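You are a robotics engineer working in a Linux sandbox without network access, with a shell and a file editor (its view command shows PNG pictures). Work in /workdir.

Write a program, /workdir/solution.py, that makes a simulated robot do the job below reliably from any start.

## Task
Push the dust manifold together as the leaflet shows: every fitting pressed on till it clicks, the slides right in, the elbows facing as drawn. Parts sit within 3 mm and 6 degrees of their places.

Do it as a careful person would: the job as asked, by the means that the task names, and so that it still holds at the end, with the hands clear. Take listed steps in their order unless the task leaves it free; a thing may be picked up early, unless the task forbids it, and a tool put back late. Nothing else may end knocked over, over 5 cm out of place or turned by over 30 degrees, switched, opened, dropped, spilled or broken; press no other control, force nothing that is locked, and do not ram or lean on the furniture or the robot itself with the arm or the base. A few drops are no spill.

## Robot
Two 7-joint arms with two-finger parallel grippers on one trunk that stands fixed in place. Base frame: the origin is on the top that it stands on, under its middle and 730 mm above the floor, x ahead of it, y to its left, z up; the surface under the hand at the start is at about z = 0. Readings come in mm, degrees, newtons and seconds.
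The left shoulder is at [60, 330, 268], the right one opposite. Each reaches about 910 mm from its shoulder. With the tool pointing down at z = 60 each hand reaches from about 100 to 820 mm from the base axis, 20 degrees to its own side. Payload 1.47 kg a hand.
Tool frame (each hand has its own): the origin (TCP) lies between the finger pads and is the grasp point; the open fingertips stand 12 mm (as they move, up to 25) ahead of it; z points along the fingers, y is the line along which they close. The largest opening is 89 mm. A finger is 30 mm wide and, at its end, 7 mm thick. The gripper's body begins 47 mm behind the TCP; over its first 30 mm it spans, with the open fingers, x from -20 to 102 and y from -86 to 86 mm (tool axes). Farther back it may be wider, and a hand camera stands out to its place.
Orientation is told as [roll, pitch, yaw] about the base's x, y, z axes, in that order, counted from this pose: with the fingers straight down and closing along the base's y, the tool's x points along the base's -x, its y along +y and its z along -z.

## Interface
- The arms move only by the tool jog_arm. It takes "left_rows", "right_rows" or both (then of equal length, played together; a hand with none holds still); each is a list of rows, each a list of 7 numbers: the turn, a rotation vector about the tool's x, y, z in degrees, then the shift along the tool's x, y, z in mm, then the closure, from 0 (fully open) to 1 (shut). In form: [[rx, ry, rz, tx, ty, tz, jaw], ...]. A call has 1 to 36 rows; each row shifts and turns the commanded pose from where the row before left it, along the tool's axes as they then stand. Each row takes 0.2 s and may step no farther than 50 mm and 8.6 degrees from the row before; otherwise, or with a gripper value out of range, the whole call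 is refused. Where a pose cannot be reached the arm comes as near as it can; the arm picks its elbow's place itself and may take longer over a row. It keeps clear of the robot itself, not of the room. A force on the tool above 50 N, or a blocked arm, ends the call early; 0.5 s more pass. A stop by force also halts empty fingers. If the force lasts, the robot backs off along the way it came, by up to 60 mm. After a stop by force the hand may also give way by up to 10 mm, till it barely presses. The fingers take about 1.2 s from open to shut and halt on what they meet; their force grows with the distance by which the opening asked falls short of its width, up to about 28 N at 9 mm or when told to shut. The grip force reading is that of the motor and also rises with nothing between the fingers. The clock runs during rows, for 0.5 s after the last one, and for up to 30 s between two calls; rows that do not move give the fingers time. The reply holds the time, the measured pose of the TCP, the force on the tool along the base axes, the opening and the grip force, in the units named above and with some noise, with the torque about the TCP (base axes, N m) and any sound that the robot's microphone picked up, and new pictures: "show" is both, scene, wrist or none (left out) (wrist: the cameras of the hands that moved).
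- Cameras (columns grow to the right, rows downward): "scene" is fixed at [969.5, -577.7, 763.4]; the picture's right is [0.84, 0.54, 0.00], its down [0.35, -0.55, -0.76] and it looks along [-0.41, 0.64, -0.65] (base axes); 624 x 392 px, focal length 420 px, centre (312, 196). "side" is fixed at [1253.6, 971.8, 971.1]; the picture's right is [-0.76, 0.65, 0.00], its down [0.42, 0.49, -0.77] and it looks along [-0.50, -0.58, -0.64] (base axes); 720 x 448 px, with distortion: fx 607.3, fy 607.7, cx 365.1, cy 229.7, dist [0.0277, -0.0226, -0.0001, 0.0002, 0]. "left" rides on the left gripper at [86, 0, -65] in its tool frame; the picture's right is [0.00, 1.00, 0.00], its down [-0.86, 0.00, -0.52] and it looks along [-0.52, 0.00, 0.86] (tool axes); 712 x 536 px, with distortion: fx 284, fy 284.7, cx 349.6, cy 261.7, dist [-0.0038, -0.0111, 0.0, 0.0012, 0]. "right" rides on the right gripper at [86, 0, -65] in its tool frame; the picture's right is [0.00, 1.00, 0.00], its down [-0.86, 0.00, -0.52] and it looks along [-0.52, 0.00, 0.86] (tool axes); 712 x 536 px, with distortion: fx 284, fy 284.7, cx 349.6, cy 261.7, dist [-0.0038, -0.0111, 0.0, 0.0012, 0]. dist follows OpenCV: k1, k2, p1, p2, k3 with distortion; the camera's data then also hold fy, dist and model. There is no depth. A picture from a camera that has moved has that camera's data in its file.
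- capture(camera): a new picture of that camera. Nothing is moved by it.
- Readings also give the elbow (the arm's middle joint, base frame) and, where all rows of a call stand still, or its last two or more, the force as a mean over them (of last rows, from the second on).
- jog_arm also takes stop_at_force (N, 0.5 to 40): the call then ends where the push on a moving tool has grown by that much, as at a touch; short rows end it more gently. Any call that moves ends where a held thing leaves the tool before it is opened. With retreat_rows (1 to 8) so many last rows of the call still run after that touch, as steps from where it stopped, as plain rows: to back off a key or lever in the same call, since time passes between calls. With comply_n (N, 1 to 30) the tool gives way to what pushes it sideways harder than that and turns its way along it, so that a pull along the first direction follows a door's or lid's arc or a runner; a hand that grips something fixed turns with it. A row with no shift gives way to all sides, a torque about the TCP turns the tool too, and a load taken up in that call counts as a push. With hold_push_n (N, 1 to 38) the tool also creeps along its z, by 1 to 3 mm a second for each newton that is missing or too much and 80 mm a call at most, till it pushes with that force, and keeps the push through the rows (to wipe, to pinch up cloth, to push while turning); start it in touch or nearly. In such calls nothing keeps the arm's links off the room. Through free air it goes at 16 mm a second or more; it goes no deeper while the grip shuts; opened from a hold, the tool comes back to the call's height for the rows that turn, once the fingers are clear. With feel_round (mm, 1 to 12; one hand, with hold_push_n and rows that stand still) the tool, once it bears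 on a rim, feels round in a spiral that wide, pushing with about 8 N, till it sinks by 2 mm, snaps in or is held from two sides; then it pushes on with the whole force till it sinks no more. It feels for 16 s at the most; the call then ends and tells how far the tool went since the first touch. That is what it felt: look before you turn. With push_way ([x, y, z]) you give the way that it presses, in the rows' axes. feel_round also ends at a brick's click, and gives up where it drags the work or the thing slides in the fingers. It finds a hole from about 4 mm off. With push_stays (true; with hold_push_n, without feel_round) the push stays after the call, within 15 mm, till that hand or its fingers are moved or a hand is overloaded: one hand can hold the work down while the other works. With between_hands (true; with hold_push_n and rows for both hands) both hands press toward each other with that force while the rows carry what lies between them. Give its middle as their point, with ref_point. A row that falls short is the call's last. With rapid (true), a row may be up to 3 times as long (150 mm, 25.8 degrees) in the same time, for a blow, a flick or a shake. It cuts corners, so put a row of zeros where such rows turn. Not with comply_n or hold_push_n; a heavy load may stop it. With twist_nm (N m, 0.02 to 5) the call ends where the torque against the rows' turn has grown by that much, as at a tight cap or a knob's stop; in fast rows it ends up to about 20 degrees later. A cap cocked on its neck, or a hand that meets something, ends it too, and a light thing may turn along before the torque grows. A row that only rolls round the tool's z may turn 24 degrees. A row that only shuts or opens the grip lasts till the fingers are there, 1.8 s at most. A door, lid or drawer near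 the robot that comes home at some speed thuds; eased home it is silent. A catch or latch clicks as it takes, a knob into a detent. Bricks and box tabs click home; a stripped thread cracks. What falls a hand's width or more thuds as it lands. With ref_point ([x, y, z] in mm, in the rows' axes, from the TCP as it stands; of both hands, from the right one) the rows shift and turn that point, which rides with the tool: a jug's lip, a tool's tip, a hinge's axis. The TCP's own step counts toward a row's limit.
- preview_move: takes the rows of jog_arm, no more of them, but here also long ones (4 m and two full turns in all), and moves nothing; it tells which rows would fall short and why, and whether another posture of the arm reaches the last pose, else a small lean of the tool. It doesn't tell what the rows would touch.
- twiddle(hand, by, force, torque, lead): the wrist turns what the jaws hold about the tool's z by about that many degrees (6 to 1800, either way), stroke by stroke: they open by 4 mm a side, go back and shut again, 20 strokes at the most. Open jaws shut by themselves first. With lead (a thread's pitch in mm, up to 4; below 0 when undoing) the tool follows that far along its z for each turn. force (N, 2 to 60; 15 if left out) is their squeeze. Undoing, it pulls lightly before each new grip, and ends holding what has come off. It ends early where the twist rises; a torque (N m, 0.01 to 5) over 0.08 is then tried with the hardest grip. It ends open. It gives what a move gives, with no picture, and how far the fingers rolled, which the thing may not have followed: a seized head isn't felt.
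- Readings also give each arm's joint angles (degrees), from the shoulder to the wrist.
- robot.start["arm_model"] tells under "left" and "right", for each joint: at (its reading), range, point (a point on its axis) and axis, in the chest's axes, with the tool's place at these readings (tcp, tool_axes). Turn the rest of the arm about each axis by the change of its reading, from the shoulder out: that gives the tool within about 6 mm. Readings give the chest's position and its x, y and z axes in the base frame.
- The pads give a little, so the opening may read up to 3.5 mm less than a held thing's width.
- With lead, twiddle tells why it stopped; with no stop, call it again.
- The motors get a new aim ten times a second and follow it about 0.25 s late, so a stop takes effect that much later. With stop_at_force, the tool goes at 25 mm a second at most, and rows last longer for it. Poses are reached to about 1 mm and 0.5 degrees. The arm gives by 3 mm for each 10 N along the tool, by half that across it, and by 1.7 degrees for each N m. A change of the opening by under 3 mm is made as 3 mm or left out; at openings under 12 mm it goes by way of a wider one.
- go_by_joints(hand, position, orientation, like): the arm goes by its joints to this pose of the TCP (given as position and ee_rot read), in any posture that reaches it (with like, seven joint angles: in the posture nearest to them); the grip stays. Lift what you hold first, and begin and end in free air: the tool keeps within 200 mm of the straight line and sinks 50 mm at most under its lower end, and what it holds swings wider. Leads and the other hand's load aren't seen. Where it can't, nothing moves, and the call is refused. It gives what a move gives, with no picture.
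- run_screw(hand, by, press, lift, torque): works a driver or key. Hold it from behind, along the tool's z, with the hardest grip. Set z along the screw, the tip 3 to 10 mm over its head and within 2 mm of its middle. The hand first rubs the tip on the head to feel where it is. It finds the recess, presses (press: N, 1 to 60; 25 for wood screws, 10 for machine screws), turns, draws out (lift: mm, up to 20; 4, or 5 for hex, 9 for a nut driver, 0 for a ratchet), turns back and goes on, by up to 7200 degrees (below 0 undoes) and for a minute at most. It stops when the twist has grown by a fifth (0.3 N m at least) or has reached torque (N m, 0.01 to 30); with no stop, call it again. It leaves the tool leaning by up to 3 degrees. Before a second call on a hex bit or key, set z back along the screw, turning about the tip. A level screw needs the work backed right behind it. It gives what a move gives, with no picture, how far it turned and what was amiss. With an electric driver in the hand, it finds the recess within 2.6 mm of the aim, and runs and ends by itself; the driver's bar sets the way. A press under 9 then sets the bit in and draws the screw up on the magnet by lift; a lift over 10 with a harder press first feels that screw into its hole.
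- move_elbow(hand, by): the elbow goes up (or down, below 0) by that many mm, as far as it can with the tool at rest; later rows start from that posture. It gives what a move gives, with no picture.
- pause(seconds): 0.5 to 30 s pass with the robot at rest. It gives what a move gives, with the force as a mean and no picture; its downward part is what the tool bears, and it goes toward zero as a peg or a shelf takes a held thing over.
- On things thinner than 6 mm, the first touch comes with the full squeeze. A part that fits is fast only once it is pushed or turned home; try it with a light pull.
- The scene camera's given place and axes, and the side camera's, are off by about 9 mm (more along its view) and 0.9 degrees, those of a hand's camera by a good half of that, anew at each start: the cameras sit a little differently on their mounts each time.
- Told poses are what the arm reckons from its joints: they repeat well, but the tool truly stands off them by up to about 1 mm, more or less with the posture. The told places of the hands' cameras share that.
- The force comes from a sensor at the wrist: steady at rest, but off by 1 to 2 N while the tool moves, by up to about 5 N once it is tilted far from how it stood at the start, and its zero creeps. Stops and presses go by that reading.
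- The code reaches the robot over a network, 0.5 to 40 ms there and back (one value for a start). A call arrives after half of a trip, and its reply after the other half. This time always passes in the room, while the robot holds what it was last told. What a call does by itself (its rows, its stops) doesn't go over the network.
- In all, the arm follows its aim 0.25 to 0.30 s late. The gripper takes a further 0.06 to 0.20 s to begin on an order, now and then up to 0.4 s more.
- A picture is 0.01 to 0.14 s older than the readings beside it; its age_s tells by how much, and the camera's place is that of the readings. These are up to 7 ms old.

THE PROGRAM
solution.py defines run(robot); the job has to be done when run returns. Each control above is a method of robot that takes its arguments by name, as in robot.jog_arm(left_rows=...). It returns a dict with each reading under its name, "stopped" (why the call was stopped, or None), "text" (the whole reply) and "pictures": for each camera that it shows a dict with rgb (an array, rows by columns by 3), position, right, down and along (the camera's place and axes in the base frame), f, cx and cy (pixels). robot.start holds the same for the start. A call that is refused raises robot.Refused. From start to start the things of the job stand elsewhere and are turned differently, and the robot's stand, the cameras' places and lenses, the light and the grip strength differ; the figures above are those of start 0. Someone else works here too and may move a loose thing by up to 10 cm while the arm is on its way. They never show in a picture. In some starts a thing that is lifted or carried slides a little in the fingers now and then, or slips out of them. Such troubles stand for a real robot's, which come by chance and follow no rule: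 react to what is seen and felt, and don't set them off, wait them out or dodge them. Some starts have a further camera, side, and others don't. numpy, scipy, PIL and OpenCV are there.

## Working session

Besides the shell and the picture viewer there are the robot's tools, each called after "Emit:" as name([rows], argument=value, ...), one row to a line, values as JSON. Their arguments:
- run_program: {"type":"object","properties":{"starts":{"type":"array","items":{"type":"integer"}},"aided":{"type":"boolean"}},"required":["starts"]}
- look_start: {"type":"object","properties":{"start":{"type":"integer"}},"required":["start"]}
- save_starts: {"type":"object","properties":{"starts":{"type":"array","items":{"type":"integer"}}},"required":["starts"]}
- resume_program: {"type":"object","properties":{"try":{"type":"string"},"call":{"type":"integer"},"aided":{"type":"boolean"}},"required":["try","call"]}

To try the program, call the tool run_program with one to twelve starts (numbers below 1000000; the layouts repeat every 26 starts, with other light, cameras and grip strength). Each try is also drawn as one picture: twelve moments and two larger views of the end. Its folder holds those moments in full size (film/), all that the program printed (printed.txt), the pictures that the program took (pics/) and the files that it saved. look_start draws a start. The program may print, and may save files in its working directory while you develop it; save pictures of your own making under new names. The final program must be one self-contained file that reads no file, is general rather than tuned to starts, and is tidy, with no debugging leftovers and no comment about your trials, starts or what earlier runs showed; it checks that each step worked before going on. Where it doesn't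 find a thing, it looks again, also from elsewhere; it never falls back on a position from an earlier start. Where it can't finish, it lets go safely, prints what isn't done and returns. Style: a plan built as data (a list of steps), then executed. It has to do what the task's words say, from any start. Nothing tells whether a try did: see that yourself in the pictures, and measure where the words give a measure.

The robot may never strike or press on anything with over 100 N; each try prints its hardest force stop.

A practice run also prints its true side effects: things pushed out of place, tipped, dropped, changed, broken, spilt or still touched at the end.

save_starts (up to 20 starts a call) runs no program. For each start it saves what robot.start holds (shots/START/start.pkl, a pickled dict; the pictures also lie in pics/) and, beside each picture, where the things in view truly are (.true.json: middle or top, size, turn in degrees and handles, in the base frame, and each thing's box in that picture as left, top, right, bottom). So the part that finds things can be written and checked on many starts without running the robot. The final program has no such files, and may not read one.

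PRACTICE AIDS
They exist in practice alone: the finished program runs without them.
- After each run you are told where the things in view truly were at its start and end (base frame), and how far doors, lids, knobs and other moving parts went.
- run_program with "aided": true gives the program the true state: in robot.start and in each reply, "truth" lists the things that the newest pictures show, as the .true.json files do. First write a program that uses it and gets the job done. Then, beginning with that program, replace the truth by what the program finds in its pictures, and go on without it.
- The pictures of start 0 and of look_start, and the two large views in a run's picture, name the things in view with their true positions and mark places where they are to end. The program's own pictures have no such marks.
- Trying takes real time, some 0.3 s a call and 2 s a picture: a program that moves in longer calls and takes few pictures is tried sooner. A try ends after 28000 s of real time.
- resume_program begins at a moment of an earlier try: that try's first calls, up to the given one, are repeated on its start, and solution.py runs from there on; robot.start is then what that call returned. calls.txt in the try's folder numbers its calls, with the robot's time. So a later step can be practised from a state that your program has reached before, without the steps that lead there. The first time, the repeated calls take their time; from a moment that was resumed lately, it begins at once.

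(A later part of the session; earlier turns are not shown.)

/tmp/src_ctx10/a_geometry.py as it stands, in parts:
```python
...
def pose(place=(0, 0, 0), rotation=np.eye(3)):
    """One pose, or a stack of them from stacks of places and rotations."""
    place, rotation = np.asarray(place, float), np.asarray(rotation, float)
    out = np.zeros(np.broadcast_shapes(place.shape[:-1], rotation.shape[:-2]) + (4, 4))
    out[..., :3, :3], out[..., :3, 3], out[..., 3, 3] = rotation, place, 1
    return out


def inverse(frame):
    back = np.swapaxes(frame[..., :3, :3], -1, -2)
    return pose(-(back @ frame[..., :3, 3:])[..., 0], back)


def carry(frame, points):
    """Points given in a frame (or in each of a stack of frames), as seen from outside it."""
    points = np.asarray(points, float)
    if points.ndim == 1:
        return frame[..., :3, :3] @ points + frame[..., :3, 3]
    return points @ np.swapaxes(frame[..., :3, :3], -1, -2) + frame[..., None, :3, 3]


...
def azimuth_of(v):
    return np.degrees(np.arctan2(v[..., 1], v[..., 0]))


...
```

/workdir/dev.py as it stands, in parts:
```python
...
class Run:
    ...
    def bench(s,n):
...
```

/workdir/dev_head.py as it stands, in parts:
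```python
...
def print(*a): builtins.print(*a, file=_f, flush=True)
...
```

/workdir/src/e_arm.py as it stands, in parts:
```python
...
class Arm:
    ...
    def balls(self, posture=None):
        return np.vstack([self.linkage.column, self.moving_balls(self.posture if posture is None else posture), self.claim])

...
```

View /workdir/runs/031_start162/film.png

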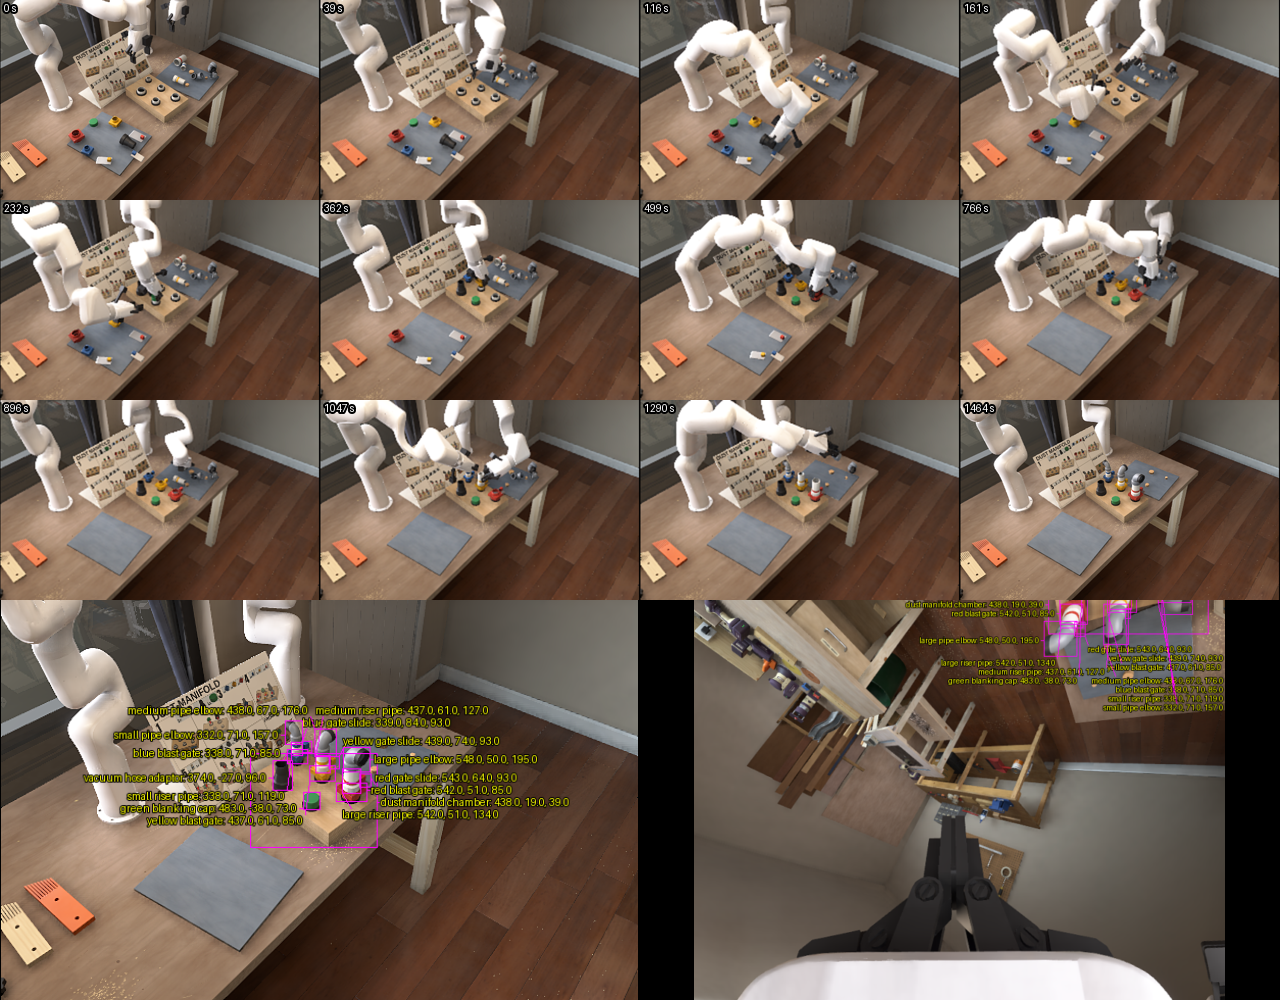

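```bash
cd /workdir && cat src/d_body.py && cat dev.py | head -70
```

```text
# ---------------------------------------------------------------- the robot's body

WIDEST = 89.0
NO_BALLS = np.zeros((0, 4))
TOOL_DOWN = np.diag([-1.0, 1.0, -1.0])
HAND_CAMERA = pose((86, 0, -65), np.array([[0, 1, 0], [-.8549, 0, -.5189], [-.5189, 0, .8549]]).T)


def balls_at(centres, radius):
    """Balls are rows of x, y, z and radius."""
    centres = np.asarray(centres, float)
    return np.concatenate([centres, np.broadcast_to(radius, centres.shape[:-1])[..., None]], -1)


def balls_in(low, high, radius):
    """Balls that fill a box and bulge a little over its faces."""
    inset = .8 * radius
    grid = [np.linspace(a + inset, b - inset, 1 + int(np.ceil((b - a - 2 * inset) / (2 * radius))))
            for a, b in zip(low, high)]
    return balls_at(list(product(*grid)), radius)


def carry_balls(frame, balls):
    return balls_at(carry(frame, balls[:, :3]), balls[:, 3])


def gap_between(these, those):
    """The least gap between two sets of balls; the first may be a stack of sets."""
    apart = cdist(these[..., :3].reshape(-1, 3), those[:, :3]) - those[:, 3]
    return (apart.min(1).reshape(these.shape[:-1]) - these[..., 3]).min(-1)


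def cut_by_balls(points, eye, balls):
    """Whether one of the balls lies between each of the points and the eye."""
    offsets, lengths = balls[:, :3] - eye, np.linalg.norm(points - eye, axis=1)
    along = unit(points - eye) @ offsets.T
    return np.any((np.sum(offsets ** 2, axis=1) - along ** 2 < balls[:, 3] ** 2) & (along > 0) & (along < lengths[:, None]), axis=1)


def fingertip(opening):
    """How far the fingertips stand ahead of the TCP."""
    return np.sqrt(55 ** 2 - (opening / 2 - 9) ** 2) - 30


PAD = np.vstack([balls_in((-15, 0, -12), (15, 7, 0), 2.2), balls_in((-15, 0, -40), (15, 7, -12), 4.38),
                 balls_in((-9, 7, -48), (9, 15, -10), 5)])
PALM = np.vstack([balls_in((-24, -53, -80), (24, 53, -48), 11), balls_in((-35, -53, -160), (35, 53, -80), 24),
                  balls_at(between((30, 0, -126), (84, 0, -90), 14), 12),
                  balls_at([(94, 0, -83), (-46, 0, -92), (-46, 0, -111), (0, 0, -175)], [25, 21, 21, 52])])


@cache
def gripper_balls(opening):
    """The gripper in the tool's frame."""
    opening = min(opening, WIDEST)
    root = np.array([0, opening / 2, fingertip(opening)])
    hinge, knuckle = root + (0, 10, -47), root + (0, 38, -79)
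    links = np.vstack([between(hinge, knuckle, 8), [knuckle], between(knuckle, (0, 35, -91), 14),
                       between(hinge, (0, 20, -76), 14) + 6 * X, between(hinge, (0, 20, -76), 14) - 6 * X])
    finger = np.vstack([PAD + [*root, 0], balls_at(links, 10)])
    return np.vstack([finger, finger * [1, -1, 1, 1], PALM])


def rough_gripper_balls(opening):
    """A few large balls that hold the gripper."""
    side, tip = opening / 2, fingertip(opening)
    half = np.array([(0, side + 5, tip - 11, 20), (0, side + 8, tip - 38, 22), (0, side + 30, tip - 75, 25),
                     (0, 28, -72, 37), (0, 25, -120, 48)])
    middle = [(94, 0, -83, 26), (60, 0, -108, 22), (-42, 0, -101, 30), (0, 0, -170, 55)]
    return np.vstack([half, half * [1, -1, 1, 1], middle])


def mast_balls():
    """The camera mast that stands between the arms."""
    return np.vstack([balls_at([(-10, 0, 20), (0, 0, 65), (-50, 0, 75), (-95, 0, 75)], 54),
                      balls_at(between((-20, 0, 100), (-190, 0, 900), 30), 36)])


class Linkage:
    """One arm's kinematics. Postures are stacks of seven joint angles."""
    COUNTS, GIRTHS, HOUSINGS = [5, 1, 2, 7, 2, 3], [55, 66, 60, 52, 50, 50], [52, 66, 66, 68, 68, 52, 52, 52, 52]

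    def __init__(self, model, chest):
        self.rest, self.limits = np.array(model["at"]), np.array(model["range"]).T + np.outer((1, -1), (8, 4, 8, 4, 10, 4, 4))
        self.points, self.axes = carry(chest, model["point"]), unit(model["axis"]) @ chest[:3, :3].T
        self.tool = chest @ pose(model["tcp"], Rotation.from_matrix(np.transpose(model["tool_axes"])).as_matrix())
        self.twists = np.zeros((7, 4, 4))
        self.twists[:, :3, :3] = np.cross(np.eye(3), self.axes[:, None])
        self.twists[:, :3, 3] = np.cross(self.points, self.axes)
        self.limits[1, 3] = 147
        self.bounds = self.limits.copy()
        self.shoulder = self.points[0]
        self.column = balls_at(between(self.shoulder * [1, 1, 0], self.shoulder, 30), 58)
        low, high = (-140, -45, -80, 15, -170, -60, 0), (140, 100, 80, 145, 170, 170, 0)
        self.samples = np.random.default_rng(0).uniform(low, high, (40000, 7))
        self.sample_tools = self.forward(self.samples)[0]
        self.finder = cKDTree(self.bearing(self.sample_tools))

    @staticmethod
    def bearing(tools):
        return np.hstack([tools[:, :3, 3] - 247 * tools[:, :3, 2], 200 * tools[:, :3, 2]])

    def forward(self, postures):
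        """The tool's pose, and a point and the axis of each joint."""
        angles = np.radians(postures - self.rest)[..., None, None]
        turns = np.eye(4) + np.sin(angles) * self.twists + (1 - np.cos(angles)) * (self.twists @ self.twists)
        for i in range(1, 7):
            turns[..., i, :, :] = turns[..., i - 1, :, :] @ turns[..., i, :, :]
        points = (turns[..., :3, :3] @ self.points[..., None])[..., 0] + turns[..., :3, 3]
        return turns[..., 6, :, :] @ self.tool, points, (turns[..., :3, :3] @ self.axes[..., None])[..., 0]

    def solve(self, targets, postures, rounds=14):
        """The postures near the given ones that put the tool at the targets, and which of them get there."""
        postures = np.clip(postures, *self.bounds)
        for _ in range(rounds):
            tools, points, axes = self.forward(postures)
            miss = np.hstack([(targets[..., :3, 3] - tools[:, :3, 3]) / 5,
                              rotvec_of(targets[..., :3, :3] @ np.swapaxes(tools[:, :3, :3], 1, 2))])
            rates = np.dstack([np.cross(axes, tools[:, None, :3, 3] - points) * np.radians(1 / 5), axes])
            rates[:, 0] *= (self.bounds[0, 0] < postures[:, :1]) & (postures[:, :1] < self.bounds[1, 0])
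            step = (rates @ np.linalg.solve(np.swapaxes(rates, 1, 2) @ rates + 1e-3 * np.eye(6), miss[..., None]))[..., 0]
            postures = np.clip(postures + step / np.maximum(1, abs(step).max(1, keepdims=True) / 25), *self.bounds)
        return postures, np.linalg.norm(miss, axis=1) < .1

    @staticmethod
    def definite(postures):
        """The postures, moved off those where two joints line up, for there the tool's pose leaves the posture open."""
        return np.copysign(np.maximum(abs(postures), (0, 7, 0, 0, 0, 8, 0)), postures)

    def guesses(self, targets, count):
        """For each target, so many sampled postures that come near it; all past the twentieth have the shoulder turned over."""
        nearest = self.finder.query(self.bearing(targets), count)[1]
        roll = np.swapaxes(self.sample_tools[nearest, :3, :3], -1, -2) @ targets[:, None, :3, :3]
        postures = self.samples[nearest]
        postures[..., 6] = azimuth_of(roll[..., 0]) * np.sign(self.axes[6] @ self.tool[:3, 2])
        postures[:, 20:, :3] = postures[:, 20:, :3] * (1, -1, 1) - np.sign(postures[:, 20:, :3]) * (180, 0, 180)
        return postures

    def strain(self, postures):
        """Grows with a twisted, stretched or nearly singular posture, and near the ends of the joints."""
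        slack = np.minimum(postures - self.limits[0], self.limits[1] - postures)
        return (np.maximum(15 - slack, 0).sum(-1) / 8 + abs(postures[..., 2]) / 60 + abs(postures[..., 4]) / 120
                + np.maximum(30 - abs(postures[..., 5]), 0) / 10 + np.maximum(-20 - postures[..., 1], 0) / 10
                + np.maximum(55 - postures[..., 3], 0) / 12 + np.maximum(7 - abs(postures[..., 1]), 0) / 12)

    def balls(self, postures):
        """The tool's pose, and the moving links as balls."""
        tools, points, axes = self.forward(postures)
        shoulder, upper, elbow, wrist, flange = (points[..., i, :] for i in (1, 2, 3, 5, 6))
        forearm = wrist + .75 * np.sum((elbow - wrist) * axes[..., 4, :], -1, keepdims=True) * axes[..., 4, :]
        chain = np.stack([shoulder, upper, elbow, forearm, wrist, flange - 97 * tools[..., :3, 2], flange], -2)
        links = [balls_at(chain[..., i, :] * (1 - part) + chain[..., i + 1, :] * part, self.GIRTHS[i])
                 for i, count in enumerate(self.COUNTS) for part in np.arange(count) / count]
        inward = -81 * np.sign(self.shoulder[1]) * axes[..., 1, :]
        housings = [shoulder + inward + part * (upper - shoulder) for part in (0, .2, .4)]
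        housings += [joint + aside * axes[..., i, :] for i, joint in ((3, elbow), (5, wrist), (5, .7 * wrist + .3 * forearm))
                     for aside in (-45, 45)]
        return tools, np.stack([*map(balls_at, housings, self.HOUSINGS), *links], -2)


class Obstacles:
    """Everything below a floor, and a cloud of points on the things that stand above it."""

    def __init__(self, things, floor=0.0):
        points = np.vstack([floor * Z] + [carry(thing.pose, thing.shape.cloud) for thing in things])
        self.floor, self.tree = floor, cKDTree(points[points[:, 2] >= floor], balanced_tree=False, compact_nodes=False)

    def gap(self, balls, enough=30.0):
        """The least gap to a set of balls, or to each of a stack of sets, as far as it is under enough."""
        radii = balls.reshape(-1, *balls.shape[-2:])[0, :, 3]
        gaps = np.minimum(balls[..., 2] - radii - self.floor, enough)
        for group in (radii <= 5, (radii > 5) & (radii <= 26), radii > 26):
            if group.any():
                apart = self.tree.query(balls[..., group, :3], distance_upper_bound=radii[group].max() + enough)[0]
                gaps[..., group] = np.minimum(gaps[..., group], apart - radii[group])
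        return gaps.min(-1)


@dataclass
class Room:
    """What the cameras don't make out but has to be reckoned with: the wall behind the bench, and other work that may
    stand along it beyond the ends of this job. The frame's x runs along the bench and its y toward the wall."""
    frame: np.ndarray = field(default_factory=pose)
    wall: float = np.inf
    ends: tuple = (-np.inf, np.inf)

    def gap(self, balls):
        x, y, z = np.moveaxis(carry(inverse(self.frame), balls[..., :3]), -1, 0)
        beside = np.max([np.minimum(x - self.ends[0], self.ends[1] - x), 300 - y, z - 300], 0)
        return (np.minimum(self.wall - y, beside) - balls[..., 3]).min(-1)
from tools import *
import time, glob, os
for _f in sorted(glob.glob('/workdir/src/*.py')): exec(compile(open(_f).read(),_f,'exec'))
np.set_printoptions(precision=2,suppress=True,linewidth=200)
def Cam(n='x'): return Camera(n)
def links_of(S): return {h:Linkage(S['arm_model'][h],pose(S['chest position'],np.transpose(S['chest axes']))) for h in('left','right')}
def robot_balls(K,r):
    out=[mast_balls()]
    for h,k in K.items():
        T,B=k.balls(np.array(r[h+'_joint angles'])); T=pose(r[h+'_position'],Rotation.from_euler('xyz',r[h+'_ee_rot'],True).as_matrix()@TOOL_DOWN)
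        out+=[k.column,B,carry_balls(T,gripper_balls(np.clip(r[h+'_opening'],0,89)))]
    return np.vstack(out)
def overlay(things,v,at=None,half=None,size=500,gamma=.8,others=(),r=1):
    if at is None: c0=v.size/2; k=size/v.size[0]; sz=(size,int(size*.753))
    else: c0=v.project(at); k=size/(2*half*v.scale_at(at)); sz=(size,size)
    o=np.array(sz)/2
    im=cv2.warpAffine(v.picture['rgb'],np.array([[k,0,o[0]-k*c0[0]],[0,k,o[1]-k*c0[1]]]),sz,flags=cv2.INTER_CUBIC)
    im=(255*(im/255.)**gamma).astype(np.uint8)
    for t in things:
        if t.pose is None: continue
        P=carry(t.pose,t.shape.edges(carry(inverse(t.pose),v.eye),3000)[0]); P=P[v.sees(P,[x for x in others if x is not t])]
        for u in (v.project(P)-c0)*k+o: cv2.circle(im,tuple(np.round(u).astype(int).tolist()),r,(0,255,0),-1)
    return im
def loadrun(d):
    S,LOG,T=pickle.load(open(f'/workdir/runs/{d}/log.pkl','rb')); K=links_of(S); C={n:Cam(n) for n in('left','right','scene','side')}
    V=[]
    for e in LOG:
        v=View(e['pic'],C[e['side']],robot_balls(K,e['reading'])); v.tag=e['tag']; v.reading=e['reading']; V.append(v)
    return S,V,T,C
class FakeRig: pass
def bench_of(d):
    S,V,T,C=loadrun(d); b=Bench(FakeRig()); R=[v for v in V if v.tag=='round']
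    b.find_large_things(R[:-1],R[-1])
    return b,S,[v for v in V if v.camera.name!='scene'],T,C
def tname(p):
    return {'cap':'green blanking cap','adaptor':'vacuum hose adaptor','gate':p.colour+' blast gate','slide':p.colour+' gate slide','riser':p.name+' pipe','elbow':p.name.replace('elbow','pipe elbow')}[p.kind]
class Run:
    def __init__(s,d):
        s.dir=glob.glob(f'/workdir/runs/*{d}')[0]; s.pics={}; s.steps={}; f=open(s.dir+'/states.pkl','rb')
        while True:
            try: e=pickle.load(f)
            except Exception: break
            if e['kind']=='start': s.start=e['start']
            elif e['kind']=='pic': s.pics[e['n']]=e
            else: s.steps.setdefault(e['step'],e)
        s.K=links_of(s.start); s.files=sorted((x for x in glob.glob(s.dir+'/pics/*.png') if not x.split('/')[-1].startswith('000')),key=lambda x:int(x.split('/')[-1].split('_')[0])); s.C={n:Camera(n) for n in('left','right','scene')}
    def view(s,n):
        e=s.pics[n]; c=s.C[e['side']]
        if e['side'] in e['cams']: c.mount,c.cast=e['cams'][e['side']]
        rgb=cv2.imread(s.files[n-1])[...,::-1].copy()
        return View(dict(e['pic'],rgb=rgb),c,robot_balls(s.K,e['reading']))
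    def bench(s,n):
        e=s.pics[n] if n in s.pics else s.steps[n]
        class R: start=e['reading']|{'arm_model':s.start['arm_model']}
        b=Bench(Rig(R)); P=e['poses']; b.chamber.pose=P['chamber']; b.leaflet.pose=P['leaflet']; b.pegs=[Thing('pegs',pegs_shape(),P['pegs'])] if 'pegs' in P else []
        b.boards=[Thing('board',board_shape(),x) for x in e['boards']]
        for p in b.parts.values():
            p.pose=P[p.name]
            if p.name in e['fitted']:
                p.sits=e['fitted'][p.name] if isinstance(e['fitted'],dict) else inverse(b.chamber.pose)@b.seat_of(p); b.chamber.shape=b.chamber.shape.joined(p.shape,p.sits)
        b.held=None; b.rig.room=b.room()
        if e['holder']: b.held=replace(b.parts[e['part']],pose=[a for a in b.rig.arms if a.side==e['holder']][0].tool@e['grasp'])
        b.part=b.held or (b.parts[e['part']] if e['part'] else None)
        return b
```

```bash
cd /workdir && export OMP_NUM_THREADS=1 OPENBLAS_NUM_THREADS=1 && cat > t60.py <<'P'
from dev import *
import sys
R=Run(sys.argv[1])
for n,side in [(int(a[:-1]),{'l':'left','r':'right'}[a[-1]]) for a in sys.argv[2:]]:
    b=R.bench(n); e=R.pics[n]; q=np.array(e['reading'][side+'_joint angles']); K=R.K[side]
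    T,B=K.balls(q); L=b.leaflet; P=carry(L.pose,L.shape.cloud)
    d=cdist(B[:,:3],P)-B[:,3:]
    i=np.argsort(d.min(1))[:4]
    print(n,side,q,'leaflet',L.pose[:3,3],azimuth_of(L.pose[:3,0]))
    for k in i: print('   ball',k,B[k],'gap %.1f'%d[k].min(),'at',P[d[k].argmin()], 'local',carry(inverse(L.pose),P[d[k].argmin()]))
    t=[x for x in (e['truth'] or []) if 'leaflet' in x['name']]
    if t: print('   truth',t[0]['centre'],t[0]['yaw'],t[0]['tilt'])
for n,e in R.pics.items():
    t=[x for x in (e['truth'] or []) if 'leaflet' in x['name']]
    if t and n%6==0: print(n,t[0]['centre'],t[0]['yaw'],t[0]['tilt'],end=' | ')
P
python t60.py 031_start162 60l 90r 92r 102r 132l 158l 160l; grep -n "def leaflet_shape" -A16 src/b_shapes.py; cat src/i_plan.py
```

```text
60 left [ 53.   53.4  20.3  72.2   2.1  30.7 142.3] leaflet [255.33  -6.99   0.75] 90.53439691042153
   ball 2 [ 52.07 206.19 337.98  66.  ] gap 22.2 at [ 99.61 198.57 264.14] local [207.   153.8  263.39]
   ball 1 [ 23.77 243.77 303.04  66.  ] gap 30.5 at [ 99.61 198.57 264.14] local [207.   153.8  263.39]
   ball 11 [116.77 254.93 337.98  55.  ] gap 38.6 at [100.9  198.58 264.89] local [207.   152.5  264.14]
   ball 10 [ 88.47 292.51 303.04  55.  ] gap 45.6 at [102.37 201.59 262.3 ] local [210.   151.   261.55]
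90 right [ 39.4  52.9   9.8  56.8  -7.2  69.8 -37.3] leaflet [255.33  -6.99   0.75] 90.53439691042153
   ball 1 [  44.75 -237.65  303.45   66.  ] gap 8.1 at [ 103.47 -215.42  264.14] local [-207.    153.8   263.39]
   ball 2 [  80.86 -208.    338.81   66.  ] gap 11.7 at [ 104.71 -209.4   264.89] local [-201.    152.5   264.14]
   ball 10 [  96.15 -300.25  303.45   55.  ] gap 37.2 at [ 106.29 -218.39  262.3 ] local [-210.    151.    261.55]
   ball 11 [ 132.27 -270.6   338.81   55.  ] gap 41.2 at [ 106.29 -218.39  262.3 ] local [-210.    151.    261.55]
92 right [ 39.8  53.9   9.5  54.9  -7.5  70.8 -37.2] leaflet [255.33  -6.99   0.75] 90.53439691042153
   ball 1 [  44.57 -237.37  302.63   66.  ] gap 7.7 at [ 103.47 -215.42  264.14] local [-207.    153.8   263.39]
   ball 2 [  80.95 -207.07  337.17   66.  ] gap 10.1 at [ 104.71 -209.4   264.89] local [-201.    152.5   264.14]
   ball 10 [  96.41 -299.61  302.63   55.  ] gap 36.2 at [ 106.29 -218.39  262.3 ] local [-210.    151.    261.55]
   ball 11 [ 132.79 -269.31  337.17   55.  ] gap 39.3 at [ 106.29 -218.39  262.3 ] local [-210.    151.    261.55]
102 right [ 44.9  50.4  16.7  69.9  11.2  50.3 -69.2] leaflet [255.33  -6.99   0.75] 90.53439691042153
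   ball 1 [  34.85 -240.66  305.46   66.  ] gap 18.0 at [ 103.47 -215.42  264.14] local [-207.    153.8   263.39]
   ball 2 [  66.83 -208.8   342.82   66.  ] gap 20.6 at [ 104.71 -209.4   264.89] local [-201.    152.5   264.14]
   ball 10 [  92.02 -298.05  305.46   55.  ] gap 36.7 at [ 106.29 -218.39  262.3 ] local [-210.    151.    261.55]
   ball 11 [ 124.   -266.18  342.82   55.  ] gap 40.0 at [ 104.77 -215.4   264.89] local [-207.    152.5   264.14]
132 left [ -10.6   55.8  -18.3   62.    38.9  104.2 -148.9] leaflet [255.33  -6.99   0.75] 90.53439691042153
   ball 0 [ 75.05 250.47 268.1   52.  ] gap 3.8 at [101.07 201.58 261.55] local [210.  152.3 260.8]
   ball 1 [122.7  259.37 301.04  66.  ] gap 6.5 at [102.37 201.59 262.3 ] local [210.   151.   261.55]
   ball 2 [170.34 268.27 333.98  66.  ] gap 53.2 at [102.37 201.59 262.3 ] local [210.   151.   261.55]
   ball 9 [ 60.17 330.09 268.1   55.  ] gap 80.0 at [101.07 201.58 261.55] local [210.  152.3 260.8]
158 left [  -8.7   56.4   19.3   74.2   57.1  105.8 -129.5] leaflet [255.33  -6.99   0.75] 90.53439691042153
   ball 1 [120.66 257.39 300.53  66.  ] gap 4.1 at [102.37 201.59 262.3 ] local [210.   151.   261.55]
   ball 0 [ 72.41 250.02 268.1   52.  ] gap 4.7 at [101.07 201.58 261.55] local [210.  152.3 260.8]
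   ball 2 [168.91 264.75 332.96  66.  ] gap 49.8 at [102.37 201.59 262.3 ] local [210.   151.   261.55]
   ball 9 [ 60.17 330.09 268.1   55.  ] gap 80.0 at [101.07 201.58 261.55] local [210.  152.3 260.8]
160 left [ -10.9   71.1   19.8   53.2   53.7  114.7 -125.2] leaflet [255.33  -6.99   0.75] 90.53439691042153
   ball 0 [ 75.47 250.55 268.1   52.  ] gap 3.6 at [101.07 201.58 261.55] local [210.  152.3 260.8]
   ball 1 [129.91 261.02 287.08  66.  ] gap 4.0 at [102.37 201.59 262.3 ] local [210.   151.   261.55]
   ball 2 [184.36 271.48 306.07  66.  ] gap 50.3 at [105.36 201.62 257.12] local [210.   148.01 256.37]
   ball 9 [ 60.17 330.09 268.1   55.  ] gap 80.0 at [101.07 201.58 261.55] local [210.  152.3 260.8]
6 [159.0, -7.0, 133.0] 90.0 0 | 12 [159.0, -7.0, 133.0] 90.0 0 | 126 [161.0, -7.0, 133.0] 90.0 0 | 150 [161.0, -7.0, 133.0] 90.0 0 | 

# ---------------------------------------------------------------- choosing grips

PLAY, STAND_OFF, LIFT = 11.0, 65.0, 70.0


def hand_gaps(obstacles, tools, openings):
    """The gap between the gripper and the obstacles, for each pose of the tool and opening."""
    gaps = np.zeros(len(tools))
    for opening in np.unique(openings):
        which = openings == opening
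        gaps[which] = obstacles.gap(carry_balls(tools[which], gripper_balls(opening)), enough=7)
    return gaps


def backed(tools, by):
    return tools @ pose(-by * Z)


class Grips:
    """The ways to hold a part: poses of the tool in the part's frame, with their widths and costs."""
    OFFSETS = [(13, 0, 0), (8, 0, .1), (3, 0, .9), (9, 6, .4), (9, -6, .4), (4, 7, 1.1), (4, -7, 1.1), (9, 11, 1), (9, -11, 1)]

    def __init__(self, part):
        tools, widths, costs = [], [], []
        for handle in part.handles:
            for across in np.array(handle.directions):
                first = unit(np.cross(across, np.cross(across, Z + 1e-3 * X)))
                ways = turn(np.arange(0, 360, 15)[:, None] * across) @ first
                ways = ways[ways[:, 0] > -.01] if part.is_round else ways
                for sign, (depth, aside, cost) in product((1, -1), self.OFFSETS):
                    rotations = np.stack([np.cross(sign * across, ways), np.tile(sign * across, (len(ways), 1)), ways], -1)
                    tools.append(pose(handle.centre, rotations) @ pose((aside, 0, depth - fingertip(handle.width))))
                    widths += [handle.width] * len(ways)
                    costs += [handle.cost + cost] * len(ways)
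        self.tools, self.widths, self.costs = np.vstack(tools), np.array(widths), np.array(costs)
        self.body, self.checked = Obstacles([replace(part, pose=np.eye(4))], floor=-1e3), np.zeros(len(costs), bool)
        self.regular = range(len(costs))

    def add(self, tool, width):
        """Takes in a further pose of the tool, which is used only where it is asked for by the index given back."""
        self.tools, self.widths = np.vstack([self.tools, tool[None]]), np.append(self.widths, width)
        self.costs, self.checked = np.append(self.costs, 0), np.append(self.checked, True)
        return len(self.costs) - 1

    def sound(self, which):
        """Which of these grips leave the fingers clear of the rest of the part, shut and on their way."""
        new = np.unique(which[~self.checked[which]])
        self.checked[new] = True
        for back, wider, least in ((0, 2.6, 0), (0, PLAY, 1), (22, PLAY, 1), (44, PLAY, 1)):
            clear = hand_gaps(self.body, backed(self.tools[new], back), self.widths[new] + wider) > least
            self.costs[new[~clear]], new = np.inf, new[clear]
        return self.costs[which] < np.inf


@dataclass
class Hold:
    """One arm holding a part at one pose. The empty hand comes or goes backed off, the full one along the route."""
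    arm: Arm
    grip: int
    at: np.ndarray
    tool: np.ndarray
    route: np.ndarray
    posture: np.ndarray
    empty_posture: np.ndarray
    full_posture: np.ndarray
    cost: float

    def make_way(self):
        self.arm.other.park(self.posture, self.empty_posture, self.full_posture)


@dataclass
class Move:
    """The holds through which a part goes: picked up, perhaps given and taken, and then seated or stood on the bench."""
    holds: list
    extra: float = 0.0
    seats: bool = True

    @property
    def cost(self):
        return self.extra + sum(hold.cost for hold in self.holds)


def cheapest(moves):
    return sorted(moves, key=lambda move: move.cost)[:1]


class Planner:
    """Works out how a part gets from where it lies to its seat."""

    def __init__(self, bench, part):
        self.bench, self.part, self.grips = bench, part, Grips(part)

    def spins(self, frame):
        """The poses that count as the same; for a round part, one of them has its y level."""
        if not self.part.is_round:
            return frame[None]
        up = frame[2, :3] + 1e-6 * X
        return frame @ pose(rotation=turn((azimuth_of(up) + np.arange(0, 360, 15))[:, None] * Z))

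    def misgivings(self, arm, tools):
        """A cost for poses of the tool where this arm has failed with the part, higher if it was turned alike."""
        return sum((np.linalg.norm(tools[:, :3, 3] - hold.tool[:3, 3], axis=1) < 80)
                   * (1 + 3 * (np.einsum("nij,ij->n", tools[:, :3, :3], hold.tool[:3, :3]) > 2.6))
                   for hold in self.part.failures if hold.arm is arm)

    def reachable(self, tools, route, tries):
        """For each arm, the postures at the grip, for the empty and for the full hand; their cost is infinite if out of reach."""
        for arm in self.bench.rig.arms:
            wrists = np.linalg.norm(tools[:, :3, 3] - 247 * tools[:, :3, 2] - arm.linkage.shoulder, axis=1)
            which, costs = np.flatnonzero(wrists < 740), np.full(len(tools), np.inf)
            postures, hand = np.zeros((3, len(tools), 7)), rough_gripper_balls(45)
            if len(which):
                postures[0, which], costs[which] = arm.postures_for(tools[which], hand, least=6, tries=tries, touching=True)
            for i, ends in enumerate((tools, backed(tools, STAND_OFF), shifted(tools, route[-1]))):
                if len(which := np.flatnonzero(costs < np.inf)):
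                    postures[i, which], reached = arm.linkage.solve(ends[which], postures[0, which], 8 if i else 1)
                    gaps = np.minimum(arm.clearance(postures[i, which], hand, touching=True), arm.leeway(postures[i, which]))
                    reached &= (abs(postures[i, which] - postures[0, which]).max(1) < 40) & (gaps > 6)
                    costs[which] += np.where(reached, arm.linkage.strain(postures[i, which]) / 3 + np.maximum(1 - gaps / 22, 0), np.inf)
            yield arm, postures, costs

    def holds(self, poses, route, lean, grips=None, tries=4):
        """The best hold for each arm and grip, over some poses of the part, with the tool at most so far from upright."""
        grips = np.array(sorted(set(self.grips.regular if grips is None else grips)), int)
        at, grip = (index.ravel() for index in np.meshgrid(np.arange(len(poses)), grips))
        tools = poses[at] @ self.grips.tools[grip]
        leans = angle_between(tools[:, :3, 2], -Z)
        costs = np.where(leans < lean, self.grips.costs[grip] / 2 + 2.5 * (leans / lean) ** 2, np.inf)
        order = np.argsort(costs + np.random.default_rng(0).uniform(0, 1.5, len(costs)))[:np.isfinite(costs).sum()]
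        obstacles, best, kept = self.bench.rig.obstacles, {}, 0
        for start in range(0, len(order), 600):
            batch = order[start:start + 600]
            batch = batch[self.grips.sound(grip[batch])]
            gaps = np.full(len(batch), np.inf)
            stations = [(0, 0 * Z, PLAY), (0, 0 * Z, 2), (30, 0 * Z, PLAY), (STAND_OFF, 0 * Z, PLAY)]
            for back, shift, wider in stations + [(0, shift, 2) for shift in route]:
                placed = shifted(backed(tools[batch], back), shift)
                gaps = np.minimum(gaps, hand_gaps(obstacles, placed, self.grips.widths[grip[batch]] + wider))
                batch, gaps = batch[gaps > .7], gaps[gaps > .7]
            for arm, postures, strains in self.reachable(tools[batch], route, tries):
                totals = costs[batch] + strains / 2 + 3 * (1 - gaps / 7) ** 2 + self.misgivings(arm, tools[batch])
                for i, total, *three in zip(batch, totals, *postures):
                    if total < getattr(best.get((arm, grip[i])), "cost", np.inf):
                        best[arm, grip[i]] = Hold(arm, grip[i], poses[at[i]], tools[i], route, *three, total)
            kept += len(batch)
            if kept > 1200 and best:
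                break
        return sorted(best.values(), key=lambda hold: hold.cost)

    def on_bench(self, poses, grips=None, tries=4):
        return self.holds(poses, np.array([.5, 1])[:, None] * LIFT * Z, 65, grips, tries)

    def on_seat(self, grips=None):
        seat = self.bench.seat_of(self.part)
        route = np.array([.3, .6, 1])[:, None] * LIFT * Z
        if self.part.kind == "slide":
            out = -(2 * self.part.radius + 20) * seat[:3, 1]
            route = np.array([out / 2, out, out + 45 * Z])
        return self.holds(self.spins(seat), route, 100, grips)

    def carries(self, picks, ends):
        """The cheapest move in which one hand takes the part all the way, as a list of none or one."""
        ends = {(hold.arm, hold.grip): hold for hold in ends}
        moves = [Move([hold, ends[hold.arm, hold.grip]]) for hold in picks if (hold.arm, hold.grip) in ends]
        return cheapest(moves)

    def varied(self, holds, count):
        """The best holds, with no more than two of any one orientation of the grip."""
        kept, seen = [], Counter()
        for hold in holds:
            key = hold.arm, self.grips.widths[hold.grip], tuple(np.round(self.grips.tools[hold.grip, :3, 1:3].ravel() * 2.5))
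            seen[key] += 1
            if seen[key] <= 2:
                kept.append(hold)
        return kept[:count]

    def gaps_between_hands(self, given, taken, spin):
        """For one grip and each of several others, how near the two grippers come as the part changes hands."""
        tools, widths = inverse(self.grips.tools[given]) @ spin @ self.grips.tools[taken], self.grips.widths[taken]
        gaps, width = np.full(len(taken), np.inf), self.grips.widths[given]
        stations = [(0, 2, 0, 2), (0, 2, 0, PLAY), (0, PLAY, 0, 2)]
        stations += [station for back in (20, 45) for station in ((0, 2, back, PLAY), (back, PLAY, 0, 2))]
        for giver_back, giver_wider, taker_back, taker_wider in stations:
            giver = gripper_balls(width + giver_wider) - [0, 0, giver_back, 0]
            for i in np.flatnonzero(gaps > 2):
                taker = carry_balls(backed(tools[i], taker_back), gripper_balls(widths[i] + taker_wider))
                gaps[i] = min(gaps[i], gap_between(taker, giver))
        return gaps

    def meeting(self, pick, end, spin):
        """The giver's and the taker's hold where they can meet, low over the bench; None if there is no such place."""
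        grips = self.grips.tools[pick.grip], spin @ self.grips.tools[end.grip]
        things = [thing.middle for thing in (self.bench.chamber, *self.bench.boards)]
        spots = np.array([(a + b) / 2 * (X + Y) + height * Z for a, b in combinations_with_replacement(things, 2)
                          for height in (130, 200, 280)])
        chance = np.random.default_rng(0)
        poses = pose(chance.choice(spots, 12000), Rotation.random(12000, chance).as_matrix()) @ pose(-self.part.shape.middle)
        costs = poses[:, 2, 3] / 150
        for hold, grip in zip((pick, end), grips):
            tools = poses @ grip
            wrists = tools[:, :3, 3] - 247 * tools[:, :3, 2] - hold.arm.linkage.shoulder
            costs += (angle_between(tools[:, :3, 2], -Z) / 75) ** 4 + np.maximum(abs(np.linalg.norm(wrists, axis=1) - 480) - 120, 0) / 60
            costs += angle_between(tools[:, :3, 2] - Z / 2, wrists * (X + Y) - 400 * Z) / 70
        order = np.argsort(costs)[:120]
        poses, costs, holds = poses[order], costs[order] / 2, []
        for hold, grip in zip((pick, end), grips):
            tools, hand = poses @ grip, rough_gripper_balls(self.grips.widths[hold.grip] + PLAY)
            there, strains = hold.arm.postures_for(tools, hand, least=15, tries=4)
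            away, reached = hold.arm.linkage.solve(backed(tools, STAND_OFF), there, 8)
            costs += np.where(reached & (hold.arm.clearance(away, hand) > 15), strains / 2, np.inf) + self.misgivings(hold.arm, tools)
            holds.append([Hold(hold.arm, hold.grip, tool @ inverse(self.grips.tools[hold.grip]), tool, None, *postures, 0)
                          for tool, *postures in zip(tools, there, away, there)])
        for i in np.argsort(costs)[:np.isfinite(costs).sum()]:
            giver, taker = holds[0][i], holds[1][i]
            gaps = [gap_between(a.arm.linkage.balls(posture)[1], b.arm.balls(b.full_posture))
                    for a, b in ((giver, taker), (taker, giver)) for posture in (a.full_posture, a.empty_posture)]
            if min(gaps) > 20:
                return replace(giver, cost=costs[i] / 2), taker
        return None

    def handovers(self, picks, ends):
        """The cheapest move in which the part changes hands in the air, as a list of none or one."""
        pairs = []
        spins = pose(rotation=turn(np.arange(0, 360 if self.part.is_round else 1, 90)[:, None] * Z))
        for arm in self.bench.rig.arms:
            takers = self.varied([hold for hold in ends if hold.arm is not arm], 60 // len(spins))
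            for pick, spin in product(self.varied([hold for hold in picks if hold.arm is arm], 70 // len(spins)), spins):
                gaps = self.gaps_between_hands(pick.grip, [hold.grip for hold in takers], spin)
                pairs += [(pick.cost + end.cost + max(7 - gap, 0) / 2, pick, end, spin) for end, gap in zip(takers, gaps) if gap > 2]
        moves, tried = [], Counter()
        for cost, pick, end, spin in sorted(pairs, key=lambda pair: pair[0]):
            tried.update([id(pick), id(end)])
            if max(tried[id(pick)], tried[id(end)]) <= 2 and len(moves) < 3 and tried["meetings"] < 14:
                tried["meetings"] += 1
                if met := self.meeting(pick, end, spin):
                    moves.append(Move([pick, *met, end], cost - pick.cost - end.cost + 1))
        return cheapest(moves)

    def stands(self, near, *lays):
        """For a few free spots near the given points, the poses in which the part stands there upright, then as in some poses."""
        for rotation in (frame[:3, :3] for frame in (np.eye(4), *lays)):
            spots, room = self.bench.free_spots(self.part, rotation)
            costs = np.maximum(cdist(spots, near), 420).max(1) / 70 - np.minimum(room, 75) / 25
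            for _ in range(min(5, len(spots))):
                spot = spots[costs.argmin()]
                costs += np.maximum(90 - np.linalg.norm(spots - spot, axis=1), 0)
                yield resting(self.part.shape, yawed([rotation], 30), spot[None])

    def relays(self, picks, seats, way):
        """The cheapest move that stands the part where one hand can take it on to its seat, as a list of none or one."""
        takers = [seats[0].arm] + ([picks[0].arm] if way == self.carries else self.bench.rig.arms)
        for poses in self.stands([arm.linkage.shoulder for arm in takers]):
            stood = self.on_bench(poses, [hold.grip for hold in picks] if way == self.carries else None)
            for move in way(picks, stood):
                onward = self.carries(self.on_bench(self.spins(move.holds[-1].at), [hold.grip for hold in seats]), seats)
                if onward:
                    return [replace(move, extra=move.extra + onward[0].cost + 1, seats=False)]
        return []

    def presses(self):
        """The holds in which the fingertips bear on the seated part from above, flat or with their corners."""
        crown, seats = self.part.crown, self.spins(self.bench.seat_of(self.part))
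        rotations = [np.transpose([np.cross(across, -Z), across, -Z]) for way in np.array(crown.directions) for across in (way, -way)]
        tips = [pose(rotation=turn(lean * Y)) @ pose((14 * np.sign(lean), 0, -fingertip(crown.width))) for lean in (0, 17, -17, 34, -34)]
        grips = [self.grips.add(pose(crown.centre, rotation) @ tip, crown.width) for rotation, tip in product(rotations, tips)]
        return self.holds(seats, [STAND_OFF * Z], 36, grips) or self.holds(seats, [STAND_OFF * Z], 36, grips, tries=50)

    def picks(self, without=None):
        """The holds that take the part from where it is; the postures are searched harder if none is found at once."""
        self.bench.rig.obstacles = Obstacles([thing for thing in self.bench.solids(but=self.part) if thing is not without])
        poses = self.spins(self.part.pose)
        return self.on_bench(poses) or self.on_bench(poses, tries=50)

    def in_the_way(self):
        """The loose parts close by, first those without which the part is easiest to pick up."""
        cloud = cKDTree(carry(self.part.pose, self.part.shape.cloud))
        gaps = {other: cloud.query(carry(other.pose, other.shape.hull))[0].min() for other in self.bench.loose}
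        near = [other for other, gap in gaps.items() if other is not self.part and gap < 45]
        return sorted(near, key=lambda other: min([hold.cost for hold in self.picks(other)], default=20 + gaps[other]))

    def aside(self):
        """The cheapest move of the part to a free spot, or None."""
        picks = self.picks()
        for poses in self.stands([picks[0].arm.linkage.shoulder], picks[0].at) if picks else ():
            for move in self.carries(picks, self.on_bench(poses, [hold.grip for hold in picks])):
                return replace(move, seats=False)
        return None

    def next_move(self):
        """The best move of the part toward its seat, or None."""
        picks = self.picks()
        if not picks:
            return None
        moves = self.carries(picks, self.on_seat([hold.grip for hold in picks]))
        seats = [] if moves and moves[0].cost < 6 else self.on_seat()
        for search, worth in ((lambda: self.relays(picks, seats, self.carries), 6), (lambda: self.handovers(picks, seats), 7),
                              (lambda: self.relays(picks, seats, self.handovers), 13)):
            if seats and not (moves and moves[0].cost < worth):
                moves = cheapest(moves + search())
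        return moves[0] if moves else None
```

```bash
cd /workdir && export OMP_NUM_THREADS=1 OPENBLAS_NUM_THREADS=1 && grep -c "leant on" runs/0[12][0-9]*/log.txt runs/03*/log.txt 2>/dev/null | grep -v ":0" ; head -5 runs/031_start162/calls.txt | cut -c1-300; ls runs/031_start162; grep -n "def leaflet_shape" -A14 src/*.py
```

```text
runs/014_start104/log.txt:2
runs/016_start128/log.txt:14
runs/018_start128/log.txt:33
runs/019_start107/log.txt:3
runs/019_start112/log.txt:10
runs/022_start146/log.txt:4
runs/023_start150/log.txt:2
runs/023_start151/log.txt:5
runs/026_start154/log.txt:4
runs/028_start157/log.txt:1
runs/028_start159/log.txt:1
runs/031_start162/log.txt:40
1 1.3 s jog_arm
2 2.3 s jog_arm
3 3.5 s go_by_joints
4 3.5 s capture
5 6.6 s go_by_joints
calls.txt
film
film.png
log.txt
pics
printed.txt
solution.py
states.pkl
src/c_things.py:94:def leaflet_shape():
src/c_things.py-95-    lines = [[(-210, 0, 0), (210, 0, 0), (210, 0, 305), (-210, 0, 305), (-210, 0, 0)]]
src/c_things.py-96-    lines += [[(-201, 0, z), (201, 0, z)] for z in (145, 279)] + [[(x, 0, 9), (x, 0, 279)] for x in (-100, 0, 100)]
src/c_things.py-97-    return Shape(Block((-210, 0, 0), (210, 3, 305), "paper", lines=lines, frame=pose(rotation=turn(-30 * X)), spacing=6),
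src/c_things.py-98-                 Block((-210, 0, 0), (210, 193, 2), "paper", spacing=6,
src/c_things.py-99-                       lines=[[(-210, 0, 2), (-210, 193, 2), (210, 193, 2), (210, 0, 2)]]))
src/c_things.py-100-
src/c_things.py-101-
src/c_things.py-102-def board_shape():
src/c_things.py-103-    return Shape(Block((-125, -155, 0), (125, 155, 9), ("any", "any", "grey"), lines=[outline(125, 155, 9)]))
src/c_things.py-104-
src/c_things.py-105-
src/c_things.py-106-def pegs_shape():
src/c_things.py-107-    return Shape(*(Tube([(0, 9, None), (r, 9, "any"), (r, 22, "peg"), (0, 22, None)], (x, y, 0))
src/c_things.py-108-                   for x, y, r in ((60, 0, 14.5), (-60, -40, 10.5), (60, -100, 7))))
```

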